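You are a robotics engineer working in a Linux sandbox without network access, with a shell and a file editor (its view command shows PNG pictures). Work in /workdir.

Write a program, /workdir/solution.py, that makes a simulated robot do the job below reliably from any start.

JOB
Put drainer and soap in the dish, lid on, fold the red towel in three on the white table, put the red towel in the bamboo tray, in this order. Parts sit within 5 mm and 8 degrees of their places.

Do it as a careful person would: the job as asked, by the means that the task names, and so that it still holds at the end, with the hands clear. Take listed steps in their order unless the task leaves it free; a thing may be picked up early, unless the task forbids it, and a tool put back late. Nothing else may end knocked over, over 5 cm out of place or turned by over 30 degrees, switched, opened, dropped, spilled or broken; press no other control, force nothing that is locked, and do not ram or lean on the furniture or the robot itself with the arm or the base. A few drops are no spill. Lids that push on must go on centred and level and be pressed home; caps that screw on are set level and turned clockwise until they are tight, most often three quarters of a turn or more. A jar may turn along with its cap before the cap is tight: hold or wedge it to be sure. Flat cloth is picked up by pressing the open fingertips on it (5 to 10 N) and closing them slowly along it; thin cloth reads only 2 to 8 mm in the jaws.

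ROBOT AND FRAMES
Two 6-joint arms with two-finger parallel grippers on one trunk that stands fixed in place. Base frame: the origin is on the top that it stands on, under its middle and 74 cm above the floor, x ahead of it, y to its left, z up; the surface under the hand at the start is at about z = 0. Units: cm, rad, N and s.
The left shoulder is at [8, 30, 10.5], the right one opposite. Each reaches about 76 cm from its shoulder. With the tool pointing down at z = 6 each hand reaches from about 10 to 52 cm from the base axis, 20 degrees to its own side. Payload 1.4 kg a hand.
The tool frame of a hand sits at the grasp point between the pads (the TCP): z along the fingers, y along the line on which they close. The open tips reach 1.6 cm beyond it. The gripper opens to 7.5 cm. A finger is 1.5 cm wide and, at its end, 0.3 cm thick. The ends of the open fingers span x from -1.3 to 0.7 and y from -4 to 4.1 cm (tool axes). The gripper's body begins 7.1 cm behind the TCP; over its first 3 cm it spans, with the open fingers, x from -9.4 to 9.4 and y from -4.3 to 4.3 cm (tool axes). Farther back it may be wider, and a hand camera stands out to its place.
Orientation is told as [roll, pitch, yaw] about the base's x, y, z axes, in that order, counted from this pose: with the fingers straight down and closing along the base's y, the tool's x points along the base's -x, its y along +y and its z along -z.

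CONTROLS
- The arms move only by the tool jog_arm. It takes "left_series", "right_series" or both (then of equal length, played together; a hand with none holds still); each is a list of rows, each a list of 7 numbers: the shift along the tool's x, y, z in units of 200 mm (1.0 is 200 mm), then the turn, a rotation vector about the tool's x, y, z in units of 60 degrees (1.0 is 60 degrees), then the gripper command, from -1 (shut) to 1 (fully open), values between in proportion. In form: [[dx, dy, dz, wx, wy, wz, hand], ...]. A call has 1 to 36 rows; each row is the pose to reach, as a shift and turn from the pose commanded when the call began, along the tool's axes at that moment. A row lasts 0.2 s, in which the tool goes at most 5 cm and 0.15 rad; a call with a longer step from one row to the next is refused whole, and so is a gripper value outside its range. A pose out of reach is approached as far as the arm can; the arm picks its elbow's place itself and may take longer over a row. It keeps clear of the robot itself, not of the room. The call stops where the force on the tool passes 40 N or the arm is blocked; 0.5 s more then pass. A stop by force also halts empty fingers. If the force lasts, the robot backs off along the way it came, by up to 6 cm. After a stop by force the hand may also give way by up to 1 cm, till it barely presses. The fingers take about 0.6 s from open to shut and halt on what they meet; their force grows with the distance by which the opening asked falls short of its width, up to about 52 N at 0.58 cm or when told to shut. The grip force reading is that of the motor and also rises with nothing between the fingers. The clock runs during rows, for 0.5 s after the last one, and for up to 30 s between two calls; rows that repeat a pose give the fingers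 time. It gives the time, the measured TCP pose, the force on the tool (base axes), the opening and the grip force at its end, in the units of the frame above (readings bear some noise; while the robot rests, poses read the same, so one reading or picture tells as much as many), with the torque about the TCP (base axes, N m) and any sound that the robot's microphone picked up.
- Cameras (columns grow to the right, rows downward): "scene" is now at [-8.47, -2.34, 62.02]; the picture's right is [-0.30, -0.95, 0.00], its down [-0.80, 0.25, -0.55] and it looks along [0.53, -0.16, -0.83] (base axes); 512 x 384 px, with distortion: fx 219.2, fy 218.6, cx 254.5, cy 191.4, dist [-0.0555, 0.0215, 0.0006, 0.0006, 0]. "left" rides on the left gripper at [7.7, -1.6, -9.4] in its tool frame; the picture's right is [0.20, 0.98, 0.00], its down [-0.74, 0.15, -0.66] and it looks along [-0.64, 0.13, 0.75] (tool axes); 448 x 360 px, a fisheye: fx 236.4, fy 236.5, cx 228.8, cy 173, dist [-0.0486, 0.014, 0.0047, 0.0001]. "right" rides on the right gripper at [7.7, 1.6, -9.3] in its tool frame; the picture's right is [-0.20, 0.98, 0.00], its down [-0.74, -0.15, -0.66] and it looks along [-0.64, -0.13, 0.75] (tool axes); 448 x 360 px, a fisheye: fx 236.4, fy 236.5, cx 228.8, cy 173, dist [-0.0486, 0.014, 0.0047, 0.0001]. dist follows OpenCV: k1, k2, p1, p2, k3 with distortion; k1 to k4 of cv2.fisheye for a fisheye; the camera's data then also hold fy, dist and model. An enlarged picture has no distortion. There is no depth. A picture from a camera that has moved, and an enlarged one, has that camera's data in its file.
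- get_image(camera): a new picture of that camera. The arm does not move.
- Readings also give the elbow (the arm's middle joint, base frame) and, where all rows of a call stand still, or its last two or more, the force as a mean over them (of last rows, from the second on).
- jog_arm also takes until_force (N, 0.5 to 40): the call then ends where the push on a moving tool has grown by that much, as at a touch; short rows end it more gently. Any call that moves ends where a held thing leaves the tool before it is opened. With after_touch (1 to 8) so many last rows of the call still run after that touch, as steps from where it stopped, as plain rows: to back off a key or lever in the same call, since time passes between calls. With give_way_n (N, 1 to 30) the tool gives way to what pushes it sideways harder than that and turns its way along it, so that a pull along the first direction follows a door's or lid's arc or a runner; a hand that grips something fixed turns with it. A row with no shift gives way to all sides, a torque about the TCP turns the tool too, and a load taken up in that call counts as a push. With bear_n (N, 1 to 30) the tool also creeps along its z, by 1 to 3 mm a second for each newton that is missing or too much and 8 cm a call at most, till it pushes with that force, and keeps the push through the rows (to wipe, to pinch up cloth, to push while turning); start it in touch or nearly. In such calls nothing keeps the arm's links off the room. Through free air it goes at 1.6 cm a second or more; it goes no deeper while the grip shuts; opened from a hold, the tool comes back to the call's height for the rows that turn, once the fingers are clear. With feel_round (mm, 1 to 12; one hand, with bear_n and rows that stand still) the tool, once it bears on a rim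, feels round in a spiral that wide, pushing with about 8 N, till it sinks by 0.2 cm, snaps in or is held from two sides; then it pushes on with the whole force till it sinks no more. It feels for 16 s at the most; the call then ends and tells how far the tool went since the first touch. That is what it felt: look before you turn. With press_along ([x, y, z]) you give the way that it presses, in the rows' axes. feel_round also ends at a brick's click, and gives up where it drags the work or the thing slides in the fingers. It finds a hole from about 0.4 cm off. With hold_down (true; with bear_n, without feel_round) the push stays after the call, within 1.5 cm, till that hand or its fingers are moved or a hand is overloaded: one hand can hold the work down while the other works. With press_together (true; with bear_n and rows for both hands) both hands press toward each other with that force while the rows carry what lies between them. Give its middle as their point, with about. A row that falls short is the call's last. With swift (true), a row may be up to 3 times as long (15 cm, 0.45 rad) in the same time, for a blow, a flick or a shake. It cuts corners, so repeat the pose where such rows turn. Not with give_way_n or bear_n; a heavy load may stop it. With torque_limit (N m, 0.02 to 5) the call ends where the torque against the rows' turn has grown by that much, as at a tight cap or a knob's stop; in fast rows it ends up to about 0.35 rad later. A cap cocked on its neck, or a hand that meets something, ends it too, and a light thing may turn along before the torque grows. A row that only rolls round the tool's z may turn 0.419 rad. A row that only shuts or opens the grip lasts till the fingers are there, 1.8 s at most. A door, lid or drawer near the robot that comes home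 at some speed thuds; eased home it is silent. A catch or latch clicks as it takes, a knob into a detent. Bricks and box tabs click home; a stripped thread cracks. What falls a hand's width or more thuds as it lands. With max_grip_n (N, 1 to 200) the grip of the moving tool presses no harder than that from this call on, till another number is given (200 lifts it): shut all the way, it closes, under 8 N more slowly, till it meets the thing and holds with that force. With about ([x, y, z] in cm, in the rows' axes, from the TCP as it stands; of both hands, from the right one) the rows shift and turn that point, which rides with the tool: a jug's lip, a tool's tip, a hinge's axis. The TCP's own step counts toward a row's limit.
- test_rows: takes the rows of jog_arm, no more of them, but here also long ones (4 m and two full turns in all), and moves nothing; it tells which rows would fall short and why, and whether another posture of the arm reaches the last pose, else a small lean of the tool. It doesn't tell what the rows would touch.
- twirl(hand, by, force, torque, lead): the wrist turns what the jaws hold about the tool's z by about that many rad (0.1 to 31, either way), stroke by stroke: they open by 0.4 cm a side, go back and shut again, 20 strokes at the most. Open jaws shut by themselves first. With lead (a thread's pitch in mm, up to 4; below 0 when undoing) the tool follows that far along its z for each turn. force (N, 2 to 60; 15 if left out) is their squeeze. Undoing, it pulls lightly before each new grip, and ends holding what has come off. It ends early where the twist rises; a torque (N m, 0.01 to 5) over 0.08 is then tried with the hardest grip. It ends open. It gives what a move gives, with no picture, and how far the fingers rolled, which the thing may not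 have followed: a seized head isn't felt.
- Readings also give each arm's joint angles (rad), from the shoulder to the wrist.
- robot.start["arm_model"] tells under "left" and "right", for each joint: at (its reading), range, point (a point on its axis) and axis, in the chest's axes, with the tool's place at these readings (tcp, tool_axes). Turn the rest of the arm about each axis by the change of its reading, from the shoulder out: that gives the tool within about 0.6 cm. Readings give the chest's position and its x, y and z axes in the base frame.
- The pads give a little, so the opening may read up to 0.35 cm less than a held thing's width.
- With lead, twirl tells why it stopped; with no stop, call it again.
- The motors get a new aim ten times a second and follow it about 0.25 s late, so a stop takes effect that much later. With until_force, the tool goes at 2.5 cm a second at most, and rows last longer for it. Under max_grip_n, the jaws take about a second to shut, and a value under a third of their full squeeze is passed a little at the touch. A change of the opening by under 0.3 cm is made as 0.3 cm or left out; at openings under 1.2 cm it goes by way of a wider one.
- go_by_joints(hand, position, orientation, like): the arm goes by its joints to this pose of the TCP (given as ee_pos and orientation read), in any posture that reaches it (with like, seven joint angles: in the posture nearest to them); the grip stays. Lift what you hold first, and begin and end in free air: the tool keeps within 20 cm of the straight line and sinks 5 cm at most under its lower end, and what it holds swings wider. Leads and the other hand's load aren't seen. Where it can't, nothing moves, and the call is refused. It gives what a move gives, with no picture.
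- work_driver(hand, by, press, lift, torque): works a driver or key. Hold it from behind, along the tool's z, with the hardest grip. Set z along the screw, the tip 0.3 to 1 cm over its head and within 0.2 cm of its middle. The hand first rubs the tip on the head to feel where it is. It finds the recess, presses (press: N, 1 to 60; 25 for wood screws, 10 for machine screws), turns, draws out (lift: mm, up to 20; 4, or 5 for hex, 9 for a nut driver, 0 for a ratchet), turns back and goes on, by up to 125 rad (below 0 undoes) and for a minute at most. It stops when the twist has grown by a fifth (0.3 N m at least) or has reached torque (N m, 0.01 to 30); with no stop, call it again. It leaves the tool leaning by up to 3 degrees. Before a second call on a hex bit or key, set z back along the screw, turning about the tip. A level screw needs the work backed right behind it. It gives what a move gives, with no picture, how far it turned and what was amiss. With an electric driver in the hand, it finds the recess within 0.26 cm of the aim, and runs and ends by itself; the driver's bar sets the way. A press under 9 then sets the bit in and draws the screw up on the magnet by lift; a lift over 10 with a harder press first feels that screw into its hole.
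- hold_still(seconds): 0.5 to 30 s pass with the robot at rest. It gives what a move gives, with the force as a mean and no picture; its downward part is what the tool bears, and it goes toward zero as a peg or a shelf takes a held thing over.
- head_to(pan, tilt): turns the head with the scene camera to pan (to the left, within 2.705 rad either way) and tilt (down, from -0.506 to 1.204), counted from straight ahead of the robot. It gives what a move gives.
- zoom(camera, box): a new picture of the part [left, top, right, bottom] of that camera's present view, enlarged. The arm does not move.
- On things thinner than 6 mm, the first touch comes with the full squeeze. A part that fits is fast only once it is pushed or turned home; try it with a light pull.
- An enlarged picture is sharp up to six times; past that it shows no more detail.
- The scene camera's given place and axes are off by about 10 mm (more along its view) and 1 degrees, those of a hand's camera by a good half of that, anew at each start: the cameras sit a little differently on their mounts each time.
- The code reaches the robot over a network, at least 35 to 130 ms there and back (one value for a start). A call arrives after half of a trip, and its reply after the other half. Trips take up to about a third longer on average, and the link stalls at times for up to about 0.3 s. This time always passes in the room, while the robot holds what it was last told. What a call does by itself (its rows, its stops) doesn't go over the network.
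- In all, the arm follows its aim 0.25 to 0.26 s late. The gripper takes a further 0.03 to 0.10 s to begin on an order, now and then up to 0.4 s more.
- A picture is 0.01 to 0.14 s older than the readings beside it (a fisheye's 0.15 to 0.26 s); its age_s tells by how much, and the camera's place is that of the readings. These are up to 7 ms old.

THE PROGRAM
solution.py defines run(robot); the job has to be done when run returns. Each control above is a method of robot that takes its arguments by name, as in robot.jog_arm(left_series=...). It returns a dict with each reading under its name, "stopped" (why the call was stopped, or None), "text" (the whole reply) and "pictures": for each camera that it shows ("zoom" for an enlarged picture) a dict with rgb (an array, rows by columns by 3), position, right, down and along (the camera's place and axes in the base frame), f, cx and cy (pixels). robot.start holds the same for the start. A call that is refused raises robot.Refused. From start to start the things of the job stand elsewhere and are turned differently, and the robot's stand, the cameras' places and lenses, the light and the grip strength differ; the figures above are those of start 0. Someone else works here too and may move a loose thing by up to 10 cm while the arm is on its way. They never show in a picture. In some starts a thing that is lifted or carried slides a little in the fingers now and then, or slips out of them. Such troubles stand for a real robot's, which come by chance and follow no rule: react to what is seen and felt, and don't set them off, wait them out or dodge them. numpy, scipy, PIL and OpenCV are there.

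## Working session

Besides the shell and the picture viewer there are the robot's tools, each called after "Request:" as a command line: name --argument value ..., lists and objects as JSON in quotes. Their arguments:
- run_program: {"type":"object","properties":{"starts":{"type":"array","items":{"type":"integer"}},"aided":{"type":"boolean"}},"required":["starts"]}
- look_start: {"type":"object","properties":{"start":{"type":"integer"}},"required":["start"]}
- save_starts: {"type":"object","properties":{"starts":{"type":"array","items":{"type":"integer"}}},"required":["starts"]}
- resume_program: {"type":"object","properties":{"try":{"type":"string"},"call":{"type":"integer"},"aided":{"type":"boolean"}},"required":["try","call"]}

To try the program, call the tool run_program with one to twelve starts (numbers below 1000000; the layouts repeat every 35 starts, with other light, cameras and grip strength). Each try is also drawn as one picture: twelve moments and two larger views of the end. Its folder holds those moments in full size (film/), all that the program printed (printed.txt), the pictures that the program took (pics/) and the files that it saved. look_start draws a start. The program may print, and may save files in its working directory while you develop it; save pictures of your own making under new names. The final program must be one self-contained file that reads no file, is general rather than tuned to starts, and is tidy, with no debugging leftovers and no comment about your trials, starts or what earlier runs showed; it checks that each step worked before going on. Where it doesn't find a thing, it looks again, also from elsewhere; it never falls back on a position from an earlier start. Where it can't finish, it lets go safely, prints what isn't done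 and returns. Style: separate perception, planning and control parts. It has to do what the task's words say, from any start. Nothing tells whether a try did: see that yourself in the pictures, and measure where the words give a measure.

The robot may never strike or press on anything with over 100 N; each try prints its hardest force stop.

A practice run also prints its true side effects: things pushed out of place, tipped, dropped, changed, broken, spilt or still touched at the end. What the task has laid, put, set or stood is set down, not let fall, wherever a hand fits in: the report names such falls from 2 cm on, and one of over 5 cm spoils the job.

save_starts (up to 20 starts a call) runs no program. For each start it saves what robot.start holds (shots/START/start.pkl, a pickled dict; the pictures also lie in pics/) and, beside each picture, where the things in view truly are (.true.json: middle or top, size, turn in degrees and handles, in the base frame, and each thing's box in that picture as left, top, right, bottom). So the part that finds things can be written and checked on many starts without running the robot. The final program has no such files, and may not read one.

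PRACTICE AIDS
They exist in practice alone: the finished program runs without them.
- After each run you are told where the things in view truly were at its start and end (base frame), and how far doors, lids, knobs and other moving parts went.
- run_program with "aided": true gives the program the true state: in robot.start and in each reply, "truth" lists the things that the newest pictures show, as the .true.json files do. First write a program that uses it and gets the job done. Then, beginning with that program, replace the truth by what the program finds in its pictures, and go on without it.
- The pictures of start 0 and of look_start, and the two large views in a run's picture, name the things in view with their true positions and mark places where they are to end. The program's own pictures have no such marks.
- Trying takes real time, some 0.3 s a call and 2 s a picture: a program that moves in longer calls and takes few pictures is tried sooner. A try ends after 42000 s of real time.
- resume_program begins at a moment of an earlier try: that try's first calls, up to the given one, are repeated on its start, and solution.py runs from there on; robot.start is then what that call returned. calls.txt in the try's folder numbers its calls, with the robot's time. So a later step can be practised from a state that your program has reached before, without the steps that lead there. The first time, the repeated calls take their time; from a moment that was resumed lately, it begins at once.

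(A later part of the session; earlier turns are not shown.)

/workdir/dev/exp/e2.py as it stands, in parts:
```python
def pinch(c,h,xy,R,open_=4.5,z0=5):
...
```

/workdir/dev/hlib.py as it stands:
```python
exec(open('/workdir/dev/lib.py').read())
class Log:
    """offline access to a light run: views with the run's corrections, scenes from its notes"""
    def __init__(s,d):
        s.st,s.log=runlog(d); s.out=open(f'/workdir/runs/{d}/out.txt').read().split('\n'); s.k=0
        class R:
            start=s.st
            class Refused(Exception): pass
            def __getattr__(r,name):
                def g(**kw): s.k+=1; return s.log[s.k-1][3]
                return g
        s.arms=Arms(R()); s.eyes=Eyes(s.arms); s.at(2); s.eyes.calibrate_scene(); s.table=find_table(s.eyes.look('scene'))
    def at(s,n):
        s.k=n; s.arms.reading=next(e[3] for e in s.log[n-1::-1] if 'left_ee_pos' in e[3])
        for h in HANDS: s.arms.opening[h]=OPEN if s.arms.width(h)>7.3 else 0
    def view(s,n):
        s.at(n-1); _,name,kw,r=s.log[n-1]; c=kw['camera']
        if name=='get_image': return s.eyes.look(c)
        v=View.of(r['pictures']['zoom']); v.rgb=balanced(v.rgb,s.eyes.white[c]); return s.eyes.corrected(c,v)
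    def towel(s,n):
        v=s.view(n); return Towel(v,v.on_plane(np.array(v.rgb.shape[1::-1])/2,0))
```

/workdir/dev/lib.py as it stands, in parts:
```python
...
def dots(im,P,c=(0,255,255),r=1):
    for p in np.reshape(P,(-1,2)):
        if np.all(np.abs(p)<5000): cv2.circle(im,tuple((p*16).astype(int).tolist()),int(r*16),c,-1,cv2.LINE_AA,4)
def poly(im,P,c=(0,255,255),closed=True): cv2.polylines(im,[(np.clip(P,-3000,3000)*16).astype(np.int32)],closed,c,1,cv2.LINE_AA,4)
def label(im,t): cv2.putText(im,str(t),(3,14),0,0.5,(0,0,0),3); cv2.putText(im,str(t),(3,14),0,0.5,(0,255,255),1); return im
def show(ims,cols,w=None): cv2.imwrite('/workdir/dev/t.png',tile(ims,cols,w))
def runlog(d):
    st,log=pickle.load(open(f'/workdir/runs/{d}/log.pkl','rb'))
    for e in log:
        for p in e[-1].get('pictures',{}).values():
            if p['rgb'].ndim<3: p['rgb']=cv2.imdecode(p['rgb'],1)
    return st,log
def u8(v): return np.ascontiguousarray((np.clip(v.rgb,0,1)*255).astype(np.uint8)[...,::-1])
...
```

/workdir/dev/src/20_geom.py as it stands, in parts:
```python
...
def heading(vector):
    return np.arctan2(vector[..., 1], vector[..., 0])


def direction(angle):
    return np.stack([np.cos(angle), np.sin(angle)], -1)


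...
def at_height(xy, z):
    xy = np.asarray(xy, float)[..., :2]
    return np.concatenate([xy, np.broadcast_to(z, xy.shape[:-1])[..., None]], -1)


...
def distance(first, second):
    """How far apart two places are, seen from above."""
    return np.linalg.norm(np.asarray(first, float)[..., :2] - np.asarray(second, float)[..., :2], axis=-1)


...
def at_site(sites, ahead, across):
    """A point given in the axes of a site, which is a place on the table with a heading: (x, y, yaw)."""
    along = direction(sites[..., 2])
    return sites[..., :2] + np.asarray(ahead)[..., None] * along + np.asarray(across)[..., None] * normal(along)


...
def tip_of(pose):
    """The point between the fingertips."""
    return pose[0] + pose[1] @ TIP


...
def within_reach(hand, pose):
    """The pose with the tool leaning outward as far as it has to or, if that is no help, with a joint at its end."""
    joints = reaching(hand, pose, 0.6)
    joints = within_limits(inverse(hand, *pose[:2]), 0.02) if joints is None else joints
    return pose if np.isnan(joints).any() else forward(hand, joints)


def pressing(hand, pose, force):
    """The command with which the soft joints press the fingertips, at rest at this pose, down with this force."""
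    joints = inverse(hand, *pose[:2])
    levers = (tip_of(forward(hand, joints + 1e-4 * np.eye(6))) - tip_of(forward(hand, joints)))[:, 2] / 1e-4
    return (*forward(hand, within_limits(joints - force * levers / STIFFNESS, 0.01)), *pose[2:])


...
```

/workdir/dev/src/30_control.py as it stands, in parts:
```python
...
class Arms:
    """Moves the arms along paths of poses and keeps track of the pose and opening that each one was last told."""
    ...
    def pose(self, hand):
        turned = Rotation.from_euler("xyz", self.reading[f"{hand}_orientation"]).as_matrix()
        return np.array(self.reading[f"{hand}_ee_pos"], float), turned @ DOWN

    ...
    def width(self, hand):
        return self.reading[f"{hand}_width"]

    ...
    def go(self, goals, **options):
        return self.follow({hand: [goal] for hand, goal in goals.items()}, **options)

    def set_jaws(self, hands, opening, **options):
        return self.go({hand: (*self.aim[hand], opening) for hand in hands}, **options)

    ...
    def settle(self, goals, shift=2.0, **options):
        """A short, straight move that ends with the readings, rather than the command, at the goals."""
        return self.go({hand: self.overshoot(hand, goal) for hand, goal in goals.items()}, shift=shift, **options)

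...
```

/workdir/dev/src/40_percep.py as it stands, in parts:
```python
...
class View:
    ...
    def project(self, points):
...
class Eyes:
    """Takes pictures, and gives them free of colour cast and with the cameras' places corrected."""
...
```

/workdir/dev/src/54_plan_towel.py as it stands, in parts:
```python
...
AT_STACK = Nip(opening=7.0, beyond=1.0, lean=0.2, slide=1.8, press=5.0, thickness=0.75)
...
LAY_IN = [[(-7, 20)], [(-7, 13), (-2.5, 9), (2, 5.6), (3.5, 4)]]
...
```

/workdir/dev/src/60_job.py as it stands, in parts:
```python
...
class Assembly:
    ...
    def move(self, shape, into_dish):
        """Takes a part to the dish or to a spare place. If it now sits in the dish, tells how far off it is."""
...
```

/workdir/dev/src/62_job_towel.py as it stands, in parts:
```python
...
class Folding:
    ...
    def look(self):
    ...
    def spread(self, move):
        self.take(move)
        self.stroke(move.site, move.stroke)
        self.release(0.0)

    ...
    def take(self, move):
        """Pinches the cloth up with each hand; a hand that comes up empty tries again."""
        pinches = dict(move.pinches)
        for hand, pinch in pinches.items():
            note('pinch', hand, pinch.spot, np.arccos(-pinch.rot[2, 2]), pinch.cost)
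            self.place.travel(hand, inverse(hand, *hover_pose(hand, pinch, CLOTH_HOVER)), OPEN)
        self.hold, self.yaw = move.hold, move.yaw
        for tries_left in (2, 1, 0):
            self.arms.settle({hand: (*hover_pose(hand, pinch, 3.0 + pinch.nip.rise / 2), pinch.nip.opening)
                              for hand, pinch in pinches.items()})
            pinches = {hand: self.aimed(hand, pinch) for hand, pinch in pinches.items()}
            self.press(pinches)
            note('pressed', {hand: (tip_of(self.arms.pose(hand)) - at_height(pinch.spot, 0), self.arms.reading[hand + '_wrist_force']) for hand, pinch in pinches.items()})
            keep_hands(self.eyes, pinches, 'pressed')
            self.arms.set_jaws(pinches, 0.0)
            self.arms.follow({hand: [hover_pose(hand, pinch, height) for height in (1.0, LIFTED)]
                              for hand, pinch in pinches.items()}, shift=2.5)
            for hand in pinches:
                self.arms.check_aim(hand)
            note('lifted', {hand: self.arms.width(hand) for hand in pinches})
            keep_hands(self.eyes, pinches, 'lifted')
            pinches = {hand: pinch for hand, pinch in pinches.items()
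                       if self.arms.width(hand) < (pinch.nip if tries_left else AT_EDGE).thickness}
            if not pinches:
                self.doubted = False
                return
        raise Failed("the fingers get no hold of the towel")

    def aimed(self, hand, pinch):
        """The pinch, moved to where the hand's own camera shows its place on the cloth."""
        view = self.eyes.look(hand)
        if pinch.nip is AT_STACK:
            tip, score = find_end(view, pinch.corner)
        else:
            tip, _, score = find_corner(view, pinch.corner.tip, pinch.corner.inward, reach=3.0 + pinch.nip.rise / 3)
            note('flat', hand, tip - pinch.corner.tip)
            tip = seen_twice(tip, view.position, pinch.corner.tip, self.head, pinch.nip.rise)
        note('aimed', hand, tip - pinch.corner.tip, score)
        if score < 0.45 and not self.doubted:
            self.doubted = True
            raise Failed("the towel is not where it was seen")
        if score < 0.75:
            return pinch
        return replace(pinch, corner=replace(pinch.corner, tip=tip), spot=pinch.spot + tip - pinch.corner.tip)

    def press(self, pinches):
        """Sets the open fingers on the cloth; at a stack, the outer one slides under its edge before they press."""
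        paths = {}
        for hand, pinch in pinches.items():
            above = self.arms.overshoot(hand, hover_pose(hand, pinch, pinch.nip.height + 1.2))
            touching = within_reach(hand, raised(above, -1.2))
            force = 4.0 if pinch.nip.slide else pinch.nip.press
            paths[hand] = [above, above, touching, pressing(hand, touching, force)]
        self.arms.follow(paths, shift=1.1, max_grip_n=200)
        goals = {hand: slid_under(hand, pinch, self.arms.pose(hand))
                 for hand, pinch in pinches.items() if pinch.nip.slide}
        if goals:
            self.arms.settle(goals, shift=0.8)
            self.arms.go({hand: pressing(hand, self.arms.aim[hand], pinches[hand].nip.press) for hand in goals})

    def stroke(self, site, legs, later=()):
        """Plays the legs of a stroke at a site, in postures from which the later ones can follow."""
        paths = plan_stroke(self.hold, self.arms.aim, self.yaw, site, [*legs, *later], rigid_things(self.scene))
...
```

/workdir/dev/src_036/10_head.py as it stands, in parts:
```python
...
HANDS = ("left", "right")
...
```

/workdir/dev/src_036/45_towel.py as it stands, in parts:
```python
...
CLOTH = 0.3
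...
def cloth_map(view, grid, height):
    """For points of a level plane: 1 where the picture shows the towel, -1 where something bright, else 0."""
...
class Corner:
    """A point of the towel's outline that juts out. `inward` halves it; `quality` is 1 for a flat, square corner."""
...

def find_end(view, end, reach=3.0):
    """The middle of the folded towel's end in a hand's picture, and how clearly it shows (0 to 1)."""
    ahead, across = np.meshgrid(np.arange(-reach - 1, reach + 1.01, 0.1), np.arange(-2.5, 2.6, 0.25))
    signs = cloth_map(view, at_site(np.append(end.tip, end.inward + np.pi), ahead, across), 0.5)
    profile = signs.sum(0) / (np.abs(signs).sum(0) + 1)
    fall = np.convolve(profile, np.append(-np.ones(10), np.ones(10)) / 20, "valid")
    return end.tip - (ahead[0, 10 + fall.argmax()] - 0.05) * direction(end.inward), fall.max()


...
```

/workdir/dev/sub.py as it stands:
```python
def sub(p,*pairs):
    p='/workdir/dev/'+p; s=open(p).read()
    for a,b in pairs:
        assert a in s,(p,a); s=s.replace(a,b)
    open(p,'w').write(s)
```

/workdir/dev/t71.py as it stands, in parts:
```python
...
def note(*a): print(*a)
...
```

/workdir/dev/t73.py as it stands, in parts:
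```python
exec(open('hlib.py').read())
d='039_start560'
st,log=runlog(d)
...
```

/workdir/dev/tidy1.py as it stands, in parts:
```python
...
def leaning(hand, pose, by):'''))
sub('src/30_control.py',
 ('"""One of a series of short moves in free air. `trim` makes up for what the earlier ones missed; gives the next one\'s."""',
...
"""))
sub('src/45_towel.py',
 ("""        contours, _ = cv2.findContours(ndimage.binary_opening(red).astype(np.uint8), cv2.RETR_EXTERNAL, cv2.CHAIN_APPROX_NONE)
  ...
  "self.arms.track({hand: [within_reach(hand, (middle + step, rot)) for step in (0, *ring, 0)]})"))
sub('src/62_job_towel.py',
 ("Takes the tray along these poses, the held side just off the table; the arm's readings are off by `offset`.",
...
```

```bash
cd /workdir/dev; grep -n "stow\|aimed\|pressed\|lifted\|pinch\| found lid\|!" ../runs/037_start540/out.txt | tail -22 | cut -c1-220; cat src/50_plan.py; sed -n 195,280p src/20_geom.py
```

```text
139:123 122s/346 lifted {left:0.41}
140:128 142s/439 ! jog_arm  [right hand out of reach, approached as far as the arm can: row 1 (row 1: the arm can't take that pose from this posture; short by 0.0 cm and 0.07 rad)]
142:133 151s/459 found lid 1.10 [34.05,-4.49,0.0]
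146:135 151s/468 pinch left [46.81,34.07] 0.09 0.00
147:136 162s/480 pinch right [43.32,8.37] 0.51 1.88
149:139 167s/488 aimed left [-0.9,0.7] 0.96
151:140 167s/490 aimed right [0.9,3.5] 0.89
152:141 171s/500 pressed {left:[[-0.03,-0.05,-0.0],[3.50,0.70,9.50]],right:[[0.02,-0.35,1.66],[-2.50,-3.70,13.90]]}
153:143 174s/520 lifted {left:0.39,right:0.37}
158:158 210s/673 found lid 1.10 [34.03,-4.47,0.0]
160:160 210s/677 stow -11.50 6.75 [56.53,22.86,3.02] [0.20,0.36]
166:177 237s/728 found lid 1.10 [34.03,-4.47,0.0]
168:179 237s/731 stow -11.50 2.07 [55.63,21.81,2.94] [0.20,0.36]
169:179 237s/731 pinch left [27.5,40.35] 0.20 0.09
170:180 243s/738 pinch right [24.11,17.6] 0.36 0.68
171:183 248s/745 aimed left [0.25,-0.04] 0.88
172:184 248s/746 aimed right [-2.03,0.3] 0.53
173:187 253s/769 pressed {left:[[0.89,-0.16,0.68],[-3.30,0.20,7.40]],right:[[1.9,-0.27,2.12],[-2.30,-2.40,6.10]]}
174:189 256s/792 lifted {left:0.85,right:1.12}
176:197 275s/865 found lid 1.10 [34.03,-4.47,0.0]
188:220 301s/930 found lid 1.10 [34.03,-4.47,0.0]
190:224 301s/932 found lid 1.10 [33.61,-4.44,0.5]


# ======================================================================================================================
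# Planning
# ======================================================================================================================

class Obstacles:
    """What stands on the table, as upright blocks: x, y, yaw, half length, half width, corner radius and height."""

    def __init__(self, scene, without=()):
        rows = [(*xy, 0, 6, 6, 6, 12) for xy in scene.clutter]
        rows += [(x, y, 0, 1.3, 1.3, 1.3, z) for x, y, z in scene.cloth]
        for shape, pose in scene.poses.items():
            if shape not in without:
                x, y, z = pose[0]
                rows.append((x, y, yaw_of(pose), *shape.half, 0.2 * shape.half.min(), z + shape.points[:, 2].max()))
                rows.append((x, y, 0, 1, 1, 1, z + shape.height))
        self.blocks = np.array([*rows, self.wall(scene)], float)

    @staticmethod
    def wall(scene):
        """The block of the wall at the tray's end of the table."""
        middle, along = scene.table[0][:2], scene.table[1][:2, 0]
        along = along * np.sign(along @ (scene.poses[TRAY][0][:2] - middle) if TRAY in scene.poses else along[1])
        return (*(middle + along * (TABLE_HALF[0] + 50)), heading(along), 51, 150, 1, 200)

    def gap(self, centres, radii):
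        """The least gap between the blocks and a set of spheres, or each of an array of such sets."""
        x, y, yaw, half_length, half_width, radius, height = self.blocks.T
        dx, dy = centres[..., :1] - x, centres[..., 1:2] - y
        along = np.abs(dx * np.cos(yaw) + dy * np.sin(yaw)) - half_length + radius
        across = np.abs(dy * np.cos(yaw) - dx * np.sin(yaw)) - half_width + radius
        side = np.hypot(np.maximum(along, 0), np.maximum(across, 0)) + np.minimum(np.maximum(along, across), 0) - radius
        top = centres[..., 2:] - height
        apart = np.hypot(np.maximum(side, 0), np.maximum(top, 0)) + np.minimum(np.maximum(side, top), 0)
        return (apart.min(-1) - radii).min(-1)

    def arm_gap(self, hand, joints, opening):
        """The least gap between an arm and the blocks, the robot itself or, but for the fingers, the table."""
        centres, radii = arm_spheres(hand, joints, opening)
        table = (centres[..., 7:-6, 2] - radii[7:-6]).min(-1)
        return np.minimum(np.minimum(self.gap(centres[..., 7:, :], radii[7:]), table), own_gap((centres, radii)))

    def clearance(self, hand, poses, opening, room=0.08):
        """The arm's least gap for each of an array of tool poses; negative for those that are out of reach."""
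        joints = inverse(hand, *poses)
        in_reach, gaps = joint_room(joints) > room, np.full(joints.shape[:-1], -1.0)
        gaps[in_reach] = self.arm_gap(hand, joints[in_reach], opening)
        return gaps


def other_hand(hand):
    return HANDS[1 - HANDS.index(hand)]


RAISED = np.array([PARKED[1:5], [0.0, 1.45, 1.2, np.pi / 2], [0.45, 1.1, 0.95, np.pi / 2]])


def joint_path(hand, start, goal, opening, obstacles, other):
    """The shortest roomy one of a few ways through free air, else the roomiest, as a row of joint angles; or None."""
    def vias(joints):
        above = [reaching(hand, raised(forward(hand, joints), by), 0.6) for by in (5, 12)]
        return [via for via in above if via is not None] + [np.array([joints[0], *high, joints[5]]) for high in RAISED]

    ways = [[start, *first, *second, goal] for first in [[], *zip(vias(start))] for second in [[], *zip(vias(goal))]]
    best = (-2.0, None)
    for way in sorted(ways, key=lambda way: np.linalg.norm(np.diff(way, axis=0), axis=1).sum()):
        path = np.vstack([start, resample(way, (np.abs(np.diff(way, axis=0)).max(1) / 0.04).astype(int) + 1)])
        spheres = arm_spheres(hand, path, opening)
        tips = spheres[0][:, -2:]
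        gaps = np.min([obstacles.arm_gap(hand, path, opening), sphere_gap(spheres, other) - 2, tips[..., 2].min(1)], 0)
        gone = np.append(0, np.cumsum(np.linalg.norm(np.diff(tips[:, 0], axis=0), axis=1)))
        wanted = np.minimum(np.minimum(gaps[0] + 0.15 * gone, gaps[-1] + 0.15 * (gone[-1] - gone)) - 0.4, 2.5)
        best = max(best, ((gaps - wanted).min(), path), key=lambda option: option[0])
        if best[0] >= 0:
            break
    return best[1]


def rows_needed(hand, path):
    """For each point of a path of joint angles, how many rows it takes to get there."""
    tcps, rots = forward(hand, path)
    turns = np.linalg.norm(rotation_vector(np.swapaxes(rots[:-1], 1, 2) @ rots[1:]), axis=1)
    shifts = np.linalg.norm(np.diff(tcps, axis=0), axis=1)
    return np.append(0, np.cumsum(np.maximum(np.maximum(turns / Arms.ROW_TURN, shifts / Arms.ROW_SHIFT), 1e-6))) * 1.06


def spread_over(hand, path, count):
    """So many points of a path of joint angles, equally far apart in rows."""
    rows = rows_needed(hand, path)
    return np.stack([np.interp(np.linspace(0, rows[-1], count + 1)[1:], rows, column) for column in path.T], 1)


def resample(corners, counts):
    """Points along a polyline, so many to each leg; the first corner is left out."""
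    corners = np.array(corners, float)
    return np.concatenate([np.linspace(a, b, n + 1)[1:] for a, b, n in zip(corners, corners[1:], counts)])
    sideways = -np.arcsin(np.clip(local[..., 1, 2], -1, 1))
    roll = np.arctan2(local[..., 1, 0], local[..., 1, 1])
    out = np.hypot(wrist[..., 0], wrist[..., 1]) - SHOULDER_OUT - WRIST * np.sin(pitch)
    up = wrist[..., 2] - WRIST * np.cos(pitch)
    cosine = (out ** 2 + up ** 2 - UPPER_ARM ** 2 - FOREARM ** 2) / (2 * UPPER_ARM * FOREARM)
    cosine = np.where(np.abs(cosine) <= 1, cosine, np.nan)
    elbow = np.arccos(cosine)
    shoulder = np.arctan2(out, up) - np.arctan2(FOREARM * np.sin(elbow), UPPER_ARM + FOREARM * cosine)
    return np.stack([-SIDE[hand] * azimuth, shoulder, elbow + ELBOW_BEND, pitch - shoulder - elbow - ELBOW_BEND,
                     np.pi / 2 - SIDE[hand] * sideways, -SIDE[hand] * roll], -1)


def joint_room(joints):
    """How far the joints are from their nearest end; negative where the pose is out of reach."""
    return np.nan_to_num(np.minimum(joints - LIMITS[:, 0], LIMITS[:, 1] - joints).min(-1), nan=-1.0)


def pose_room(hand, position, rot):
    return joint_room(inverse(hand, position, rot))


def falls_short(hand, pose, farther, higher):
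    """Whether the pose would be out of reach if it were so much farther out and higher."""
    return pose_room(hand, pose[0] + at_height(farther * direction(bearing(hand, pose[0])), higher), pose[1]) < 0.02


def leaning(hand, pose, by):
    """The pose with the fingers swung outward, away from the arm's base."""
    return pose[0], rotation_matrix(-by * at_height(normal(direction(bearing(hand, pose[0]))), 0.0)) @ pose[1]


def reaching(hand, pose, most_lean):
    """Joint angles for a pose, with the tool leaning outward as little as it has to; None if that is too much."""
    options = (inverse(hand, *leaning(hand, pose, lean)) for lean in np.arange(0, most_lean + 1e-6, 0.02))
    return next((joints for joints in options if joint_room(joints) > 0.02), None)


def within_limits(joints, room):
    return np.clip(joints, LIMITS[:, 0] + room, LIMITS[:, 1] - room)


def within_reach(hand, pose):
    """The pose with the tool leaning outward as far as it has to or, if that is no help, with a joint at its end."""
    joints = reaching(hand, pose, 0.6)
    joints = within_limits(inverse(hand, *pose[:2]), 0.02) if joints is None else joints
    return pose if np.isnan(joints).any() else forward(hand, joints)


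def pressing(hand, pose, force):
    """The command with which the soft joints press the fingertips, at rest at this pose, down with this force."""
    joints = inverse(hand, *pose[:2])
    levers = (tip_of(forward(hand, joints + 1e-4 * np.eye(6))) - tip_of(forward(hand, joints)))[:, 2] / 1e-4
    return (*forward(hand, within_limits(joints - force * levers / STIFFNESS, 0.01)), *pose[2:])


def arm_spheres(hand, joints, opening=0.0):
    """Centres and radii of spheres that cover the arm; the last eight are the fingers, the very last two their tips."""
    origins, axes = link_frames(hand, np.nan_to_num(joints))
    half = opening / 2
    fingers = np.array([[x, side * (half + y), z, radius] for x, y, z, radius in
                        ((-2.6, 1.0, -5.5, 1.7), (-1.5, 0.7, -3.0, 1.3), (-0.7, 0.4, -0.8, 1.0), (-0.3, 0.1, 0.9, 0.7))
                        for side in (-1, 1)])
    places = np.vstack([ARM_SPHERES[:, 1:4] * [1, SIDE[hand], 1], fingers[:, :3]])
    links = np.append(LINK, [4] * len(fingers))
    centres = origins[..., links, :] + np.einsum("...kab,kb->...ka", axes[..., links, :, :], places)
    return centres, np.append(RADII, fingers[:, 3])


def sphere_gap(first, second):
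    apart = np.linalg.norm(first[0][..., :, None, :] - second[0][..., None, :, :], axis=-1)
    return (apart - first[1][:, None] - second[1]).min((-1, -2))


def body_gap(points):
    """How far points near the table are from the arms' base plates and the camera pole."""
    plates = np.abs(np.abs(points[..., :2]) - (6, 30)) - (4.5, 10.5)
    return np.minimum(np.linalg.norm(np.maximum(plates, 0), axis=-1), distance(points, (0, 0)) - 5.5)


def own_gap(spheres):
    """The least gap between an arm's hand and its own base, and between the arm and the camera pole."""
    centres, radii = spheres
    hand = np.append(OWN_HAND, np.arange(len(RADII), len(radii)))
    to_base = sphere_gap((centres[..., hand, :], radii[hand]), (centres[..., OWN_BODY, :], radii[OWN_BODY]))
    pole = np.where(centres[..., 2] - radii < FOOT_HEIGHT, FOOT_RADIUS, POLE_RADIUS)
    return np.minimum(to_base, (np.hypot(centres[..., 0], centres[..., 1]) - radii - pole).min(-1))
```

```bash
cd /workdir/dev; cat > t75.py <<'E'
exec(open('hlib.py').read())
import re,ast
d='039_start560'
class L2(Log):
    def __init__(s,d):
        s.st,s.log=runlog(d); s.out=open(f'/workdir/runs/{d}/out.txt').read().split('\n'); s.k=0
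        class R:
            start=s.st
            class Refused(Exception): pass
            def __getattr__(r,name):
                def g(**kw): s.k+=1; return s.log[s.k-1][3]
                return g
        s.arms=Arms(R()); s.eyes=Eyes(s.arms)
L=L2(d)
ims=[]
for l in L.out:
    if ' PINCH ' not in l: continue
    n=int(l.split()[0]); P=ast.literal_eval(l[l.index('{'):].replace('left','"left"').replace('right','"right"'))
    for h in HANDS:
        ns=[e[0] for e in L.log[n:n+16] if e[1]=='get_image' and e[2]['camera']==h][:3]
        res=[]
        for m in ns:
            v=L.view(m); site=np.append(P[h][0],P[h][2])
            a,b=np.meshgrid(np.arange(-1.5,-0.29,0.1),np.arange(-2.5,2.6,0.25))
            s=cloth_map(v,at_site(site,a,b),CLOTH); res.append(s.sum()/(np.abs(s).sum()+1))
            im=u8(v); poly(im,v.project(at_height(at_site(site,np.array([-1.5,-.3,-.3,-1.5]),np.array([-2.5,-2.5,2.5,2.5])),CLOTH)))
            if m!=ns[0]: ims.append(label(im,f'{m} {h} {res[-1]:.2f}'))
        print(n,h,np.round(res,2))
show(ims[:20],4,400)
E
python3 t75.py
```

```text
29 left [1.   0.96 0.92]
29 right [ 0.96 -1.   -0.72]
61 left [0.99 0.88 0.82]
61 right [ 0.37 -1.   -0.89]
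92 left [0.88 0.47 0.65]
92 right [-0.17 -0.89 -0.14]
123 left [0.62 0.51 0.62]
123 right [ 0.82 -1.    0.15]
158 left [-0.25 -0.18  0.22]
158 right [ 0.92 -0.61  0.71]
189 left [ 0.15 -1.   -0.94]
189 right [ 0.69 -1.   -1.  ]
```

View /workdir/dev/t.png

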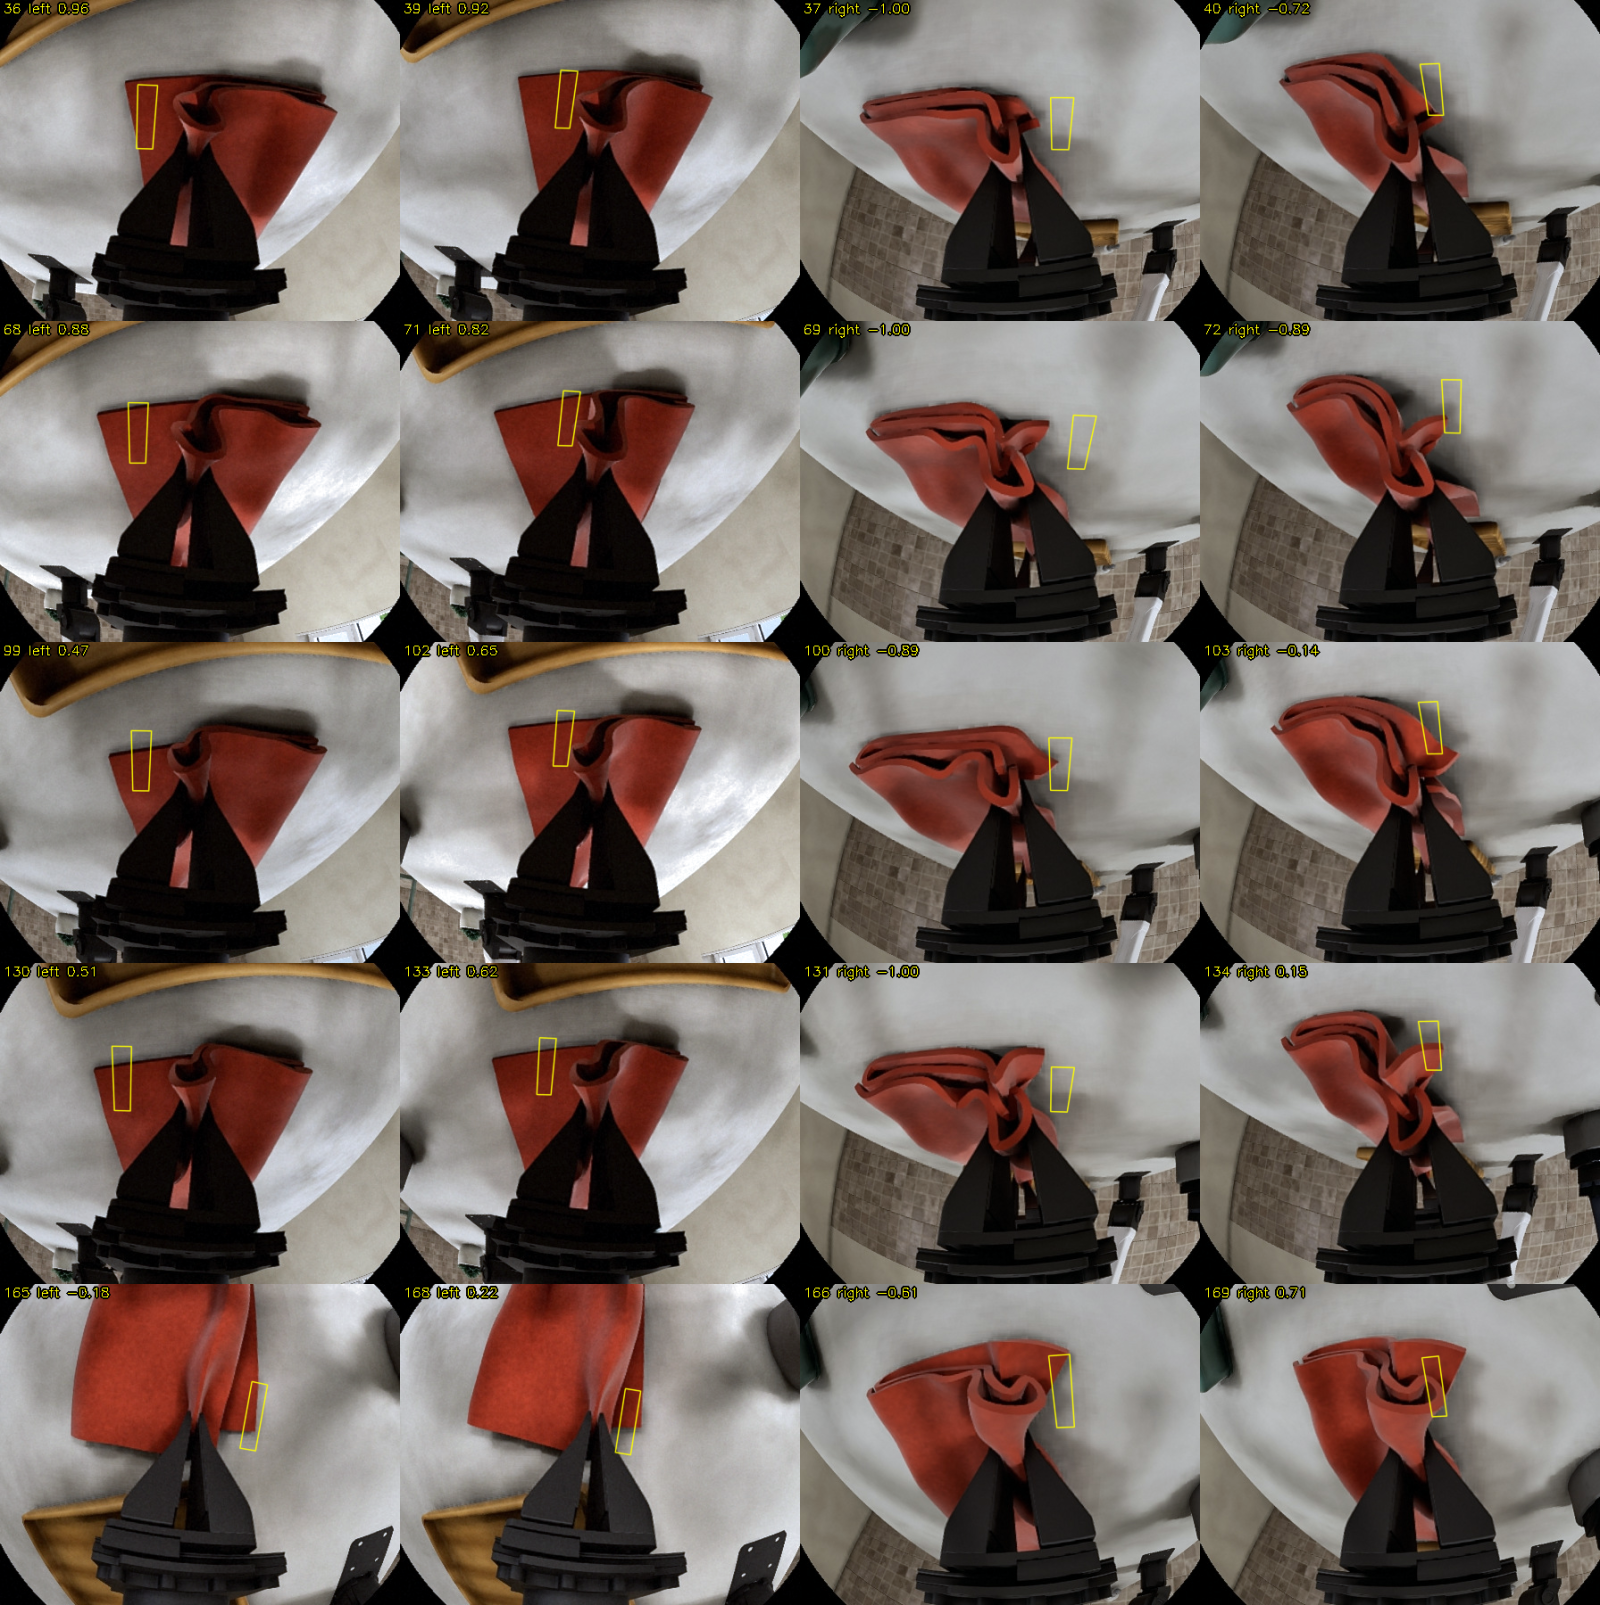

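```bash
cd /workdir/dev; cp -r src src_037; cat > s1.py <<'E'
from sub import sub
sub('src/45_towel.py',
('''def find_end(view, end, reach=3.0):
    """The middle of the folded towel's end in a hand's picture, and how clearly it shows (0 to 1)."""
    ahead, across = np.meshgrid(np.arange(-reach - 1, reach + 1.01, 0.1), np.arange(-2.5, 2.6, 0.25))
    signs = cloth_map(view, at_site(np.append(end.tip, end.inward + np.pi), ahead, across), 0.5)
    profile = signs.sum(0) / (np.abs(signs).sum(0) + 1)
    fall = np.convolve(profile, np.append(-np.ones(10), np.ones(10)) / 20, "valid")
    return end.tip - (ahead[0, 10 + fall.argmax()] - 0.05) * direction(end.inward), fall.max()
''','''def cloth_profile(view, start, toward, distances):
    """At distances along a strip of the table, how much of it shows the towel: from -1 (none) to 1 (all)."""
    points = at_site(np.append(start, toward), *np.meshgrid(distances, np.arange(-2, 2.1, 0.25)))
    signs = cloth_map(view, points, 0.5)
    return signs.sum(0) / (np.abs(signs).sum(0) + 1)


def find_edge(view, edge, reach=3.0):
    """A point of the folded towel's edge near this one and clear of its ends, and how clearly it shows (0 to 1)."""
    along, shifts = edge.inward + np.pi / 2, np.arange(-7, 7.1, 0.25)
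    bare = cloth_profile(view, edge.tip + (reach + 2) * direction(edge.inward), along, shifts) < -0.3
    cost = ndimage.uniform_filter1d(bare * 1.0, 25) + 0.03 * np.abs(shifts) + (np.abs(shifts) > reach + 1)
    start, depths = edge.tip + shifts[cost.argmin()] * direction(along), np.arange(-reach - 1, reach + 1.01, 0.1)
    rise = np.convolve(cloth_profile(view, start, edge.inward, depths), np.repeat([0.05, -0.05], 10), "valid")
    return start + (depths[10 + rise.argmax()] - 0.05) * direction(edge.inward), rise.max()


def left_lying(view, edge):
    """Whether a layer still lies at a point of the folded towel's edge from which the fingers have gathered it."""
    return cloth_profile(view, edge.tip, edge.inward, np.arange(0.3, 1.6, 0.1)).mean() > -0.2
'''))
sub('src/62_job_towel.py',
('''            tip, score = find_end(view, pinch.corner)''','''            tip, score = find_edge(view, pinch.corner)'''),
('''        self.take(move)
        self.stroke(move.site, LAY_IN)''','''        self.take(move)
        self.hold.half = -distance(*(tip_of(self.arms.pose(hand)) for hand in HANDS)) / 2
        self.stroke(move.site, LAY_IN)'''),
('''a hand that comes up empty tries again."""''','''a hand that comes up empty, or misses a layer, tries again."""'''),
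('''            self.arms.set_jaws(pinches, 0.0)
''','''            self.arms.set_jaws(pinches, 0.0)
            missed = [hand for hand, pinch in pinches.items()
                      if tries_left and pinch.nip is AT_STACK and left_lying(self.eyes.look(hand), pinch.corner)]
            note('missed', missed)
'''),
('''                       if self.arms.width(hand) < (pinch.nip''','''                       if hand in missed or self.arms.width(hand) < (pinch.nip'''),
('''        if goals:
            self.arms.settle(goals, shift=0.8)
            self.arms.go({hand: pressing(hand, self.arms.aim[hand], pinches[hand].nip.press) for hand in goals})
''','''        if goals:
            self.arms.settle(goals, shift=0.8)
            for hand, goal in goals.items():
                self.arms.coax(hand, goal, -direction(pinches[hand].outward))
            self.arms.go({hand: pressing(hand, self.arms.aim[hand], pinches[hand].nip.press) for hand in goals})
'''))
open('src/30_control.py','a').write('''
    def coax(self, hand, goal, way):
        """Eases fingers that stick on the table on to their goal, which lies this way."""
        for _ in range(4):
            if (tip_of(goal) - tip_of(self.pose(hand)))[:2] @ way < 0.7:
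                return
            note('coax', hand, (tip_of(goal) - tip_of(self.pose(hand)))[:2] @ way, self.reading[hand + '_wrist_force'])
            position, rot = self.aim[hand]
            self.go({hand: within_reach(hand, (position + at_height(0.4 * way, 0.15), rot))})
''')
E
python3 s1.py; cat > t76.py <<'E'
exec(open('hlib.py').read())
import re,ast
ims=[]
for d in sorted(glob.glob('/workdir/runs/'+sys.argv[1]+'_start*')):
    if not os.path.exists(d+'/log.pkl'): continue
    out=open(d+'/out.txt').read().split('\n')
    ks=[i for i,l in enumerate(out) if ' stow ' in l and ' pinch ' in out[i+1]]
    if not ks: continue
    L=Log(os.path.basename(d)); rest=out[ks[-1]:]
    sp={h:np.array(ast.literal_eval(next(l for l in rest if f' pinch {h}' in l).split()[4])) for h in HANDS}
    inward=heading(sp['left']-sp['right'])-np.pi/2
    for h in HANDS:
        l=next(l for l in rest if f' aimed {h}' in l); n=int(l.split()[0]); v=L.view(n)
        e=Corner(sp[h]-AT_STACK.depth*direction(inward),inward); tip,score=find_edge(v,e)
        old=np.array(ast.literal_eval(l.split()[4])); dd=tip-e.tip
        s=f'{d[-10]}{d[-3:]}{h[0]} old {old@direction(inward):.1f} {l.split()[5]} new {dd@direction(inward):.1f},{dd@direction(inward+np.pi/2):.1f} {score:.2f}'
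        if score<0.8 or float(l.split()[5])<0.8 or abs(dd@direction(inward+np.pi/2))>0.1 or abs((dd-old)@direction(inward))>0.3:
            print(s); im=u8(v); dots(im,v.project(at_height(e.tip,0.5)),(255,0,0),3); dots(im,v.project(at_height(tip,0.5)),(0,255,0),3); ims.append(label(im,s))
show(ims[:20],5,360)
E
python3 t76.py '03[4567]'
```

```text
4526l old 0.7 0.72 new 0.7,0.0 0.77
4529r old -0.1 0.90 new 0.1,0.2 0.91
4530l old 0.5 0.87 new 0.9,-0.2 0.88
4531l old -0.3 0.95 new -0.2,-0.2 0.94
4531r old 0.2 0.82 new 0.1,1.2 0.86
4532r old -0.1 0.91 new 0.1,0.2 0.94
4533r old 1.2 0.76 new 1.1,1.7 0.90
4534r old -1.4 0.86 new -1.4,0.5 0.88
4535l old -0.3 0.94 new -0.5,-0.2 0.91
5538r old 2.1 0.84 new 2.2,-0.0 0.77
5540l old 0.1 0.84 new 0.5,-0.0 0.87
5540r old -3.0 0.70 new -2.9,0.7 0.93
5541l old 0.4 0.84 new 0.5,-0.3 0.86
5544r old -0.4 0.56 new -0.3,-0.0 0.57
5545r old -0.0 0.83 new -0.1,1.0 0.90
5546l old -0.3 0.92 new 0.7,-0.0 0.92
5548l old 1.7 0.87 new 1.8,-0.2 0.90
5548r old 0.2 0.78 new 0.2,0.8 0.93
6550l old 0.5 0.82 new 0.4,-0.7 0.87
6550r old -0.1 0.83 new 0.1,0.5 0.86
6552l old -0.1 0.87 new -0.2,-0.3 0.90
6552r old -0.3 0.93 new -0.3,0.5 0.91
6553l old 1.1 0.68 new 1.2,-0.5 0.83
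6557r old 0.1 0.91 new 0.2,0.2 0.94
6559l old 0.4 0.76 new 0.4,-0.5 0.88
6559r old 0.5 0.86 new 0.7,0.3 0.86
7540l old 0.3 0.88 new 0.8,-0.0 0.89
7540r old -2.1 0.53 new -2.0,1.8 0.92
7549r old 1.0 0.68 new 0.9,1.5 0.82
7551l old -0.6 0.66 new 0.2,0.0 0.77
7560r old 0.1 0.89 new -0.3,0.0 0.89
7561l old -0.0 0.79 new -0.0,-0.0 0.81
7563l old -0.2 0.94 new 0.4,0.0 0.94
7564r old -0.2 0.90 new -0.1,0.5 0.87
7565l old 0.3 0.87 new 0.4,-0.2 0.87
7566r old 0.3 0.85 new 0.3,0.7 0.85
7567l old 0.2 0.89 new 0.2,-0.5 0.91
```

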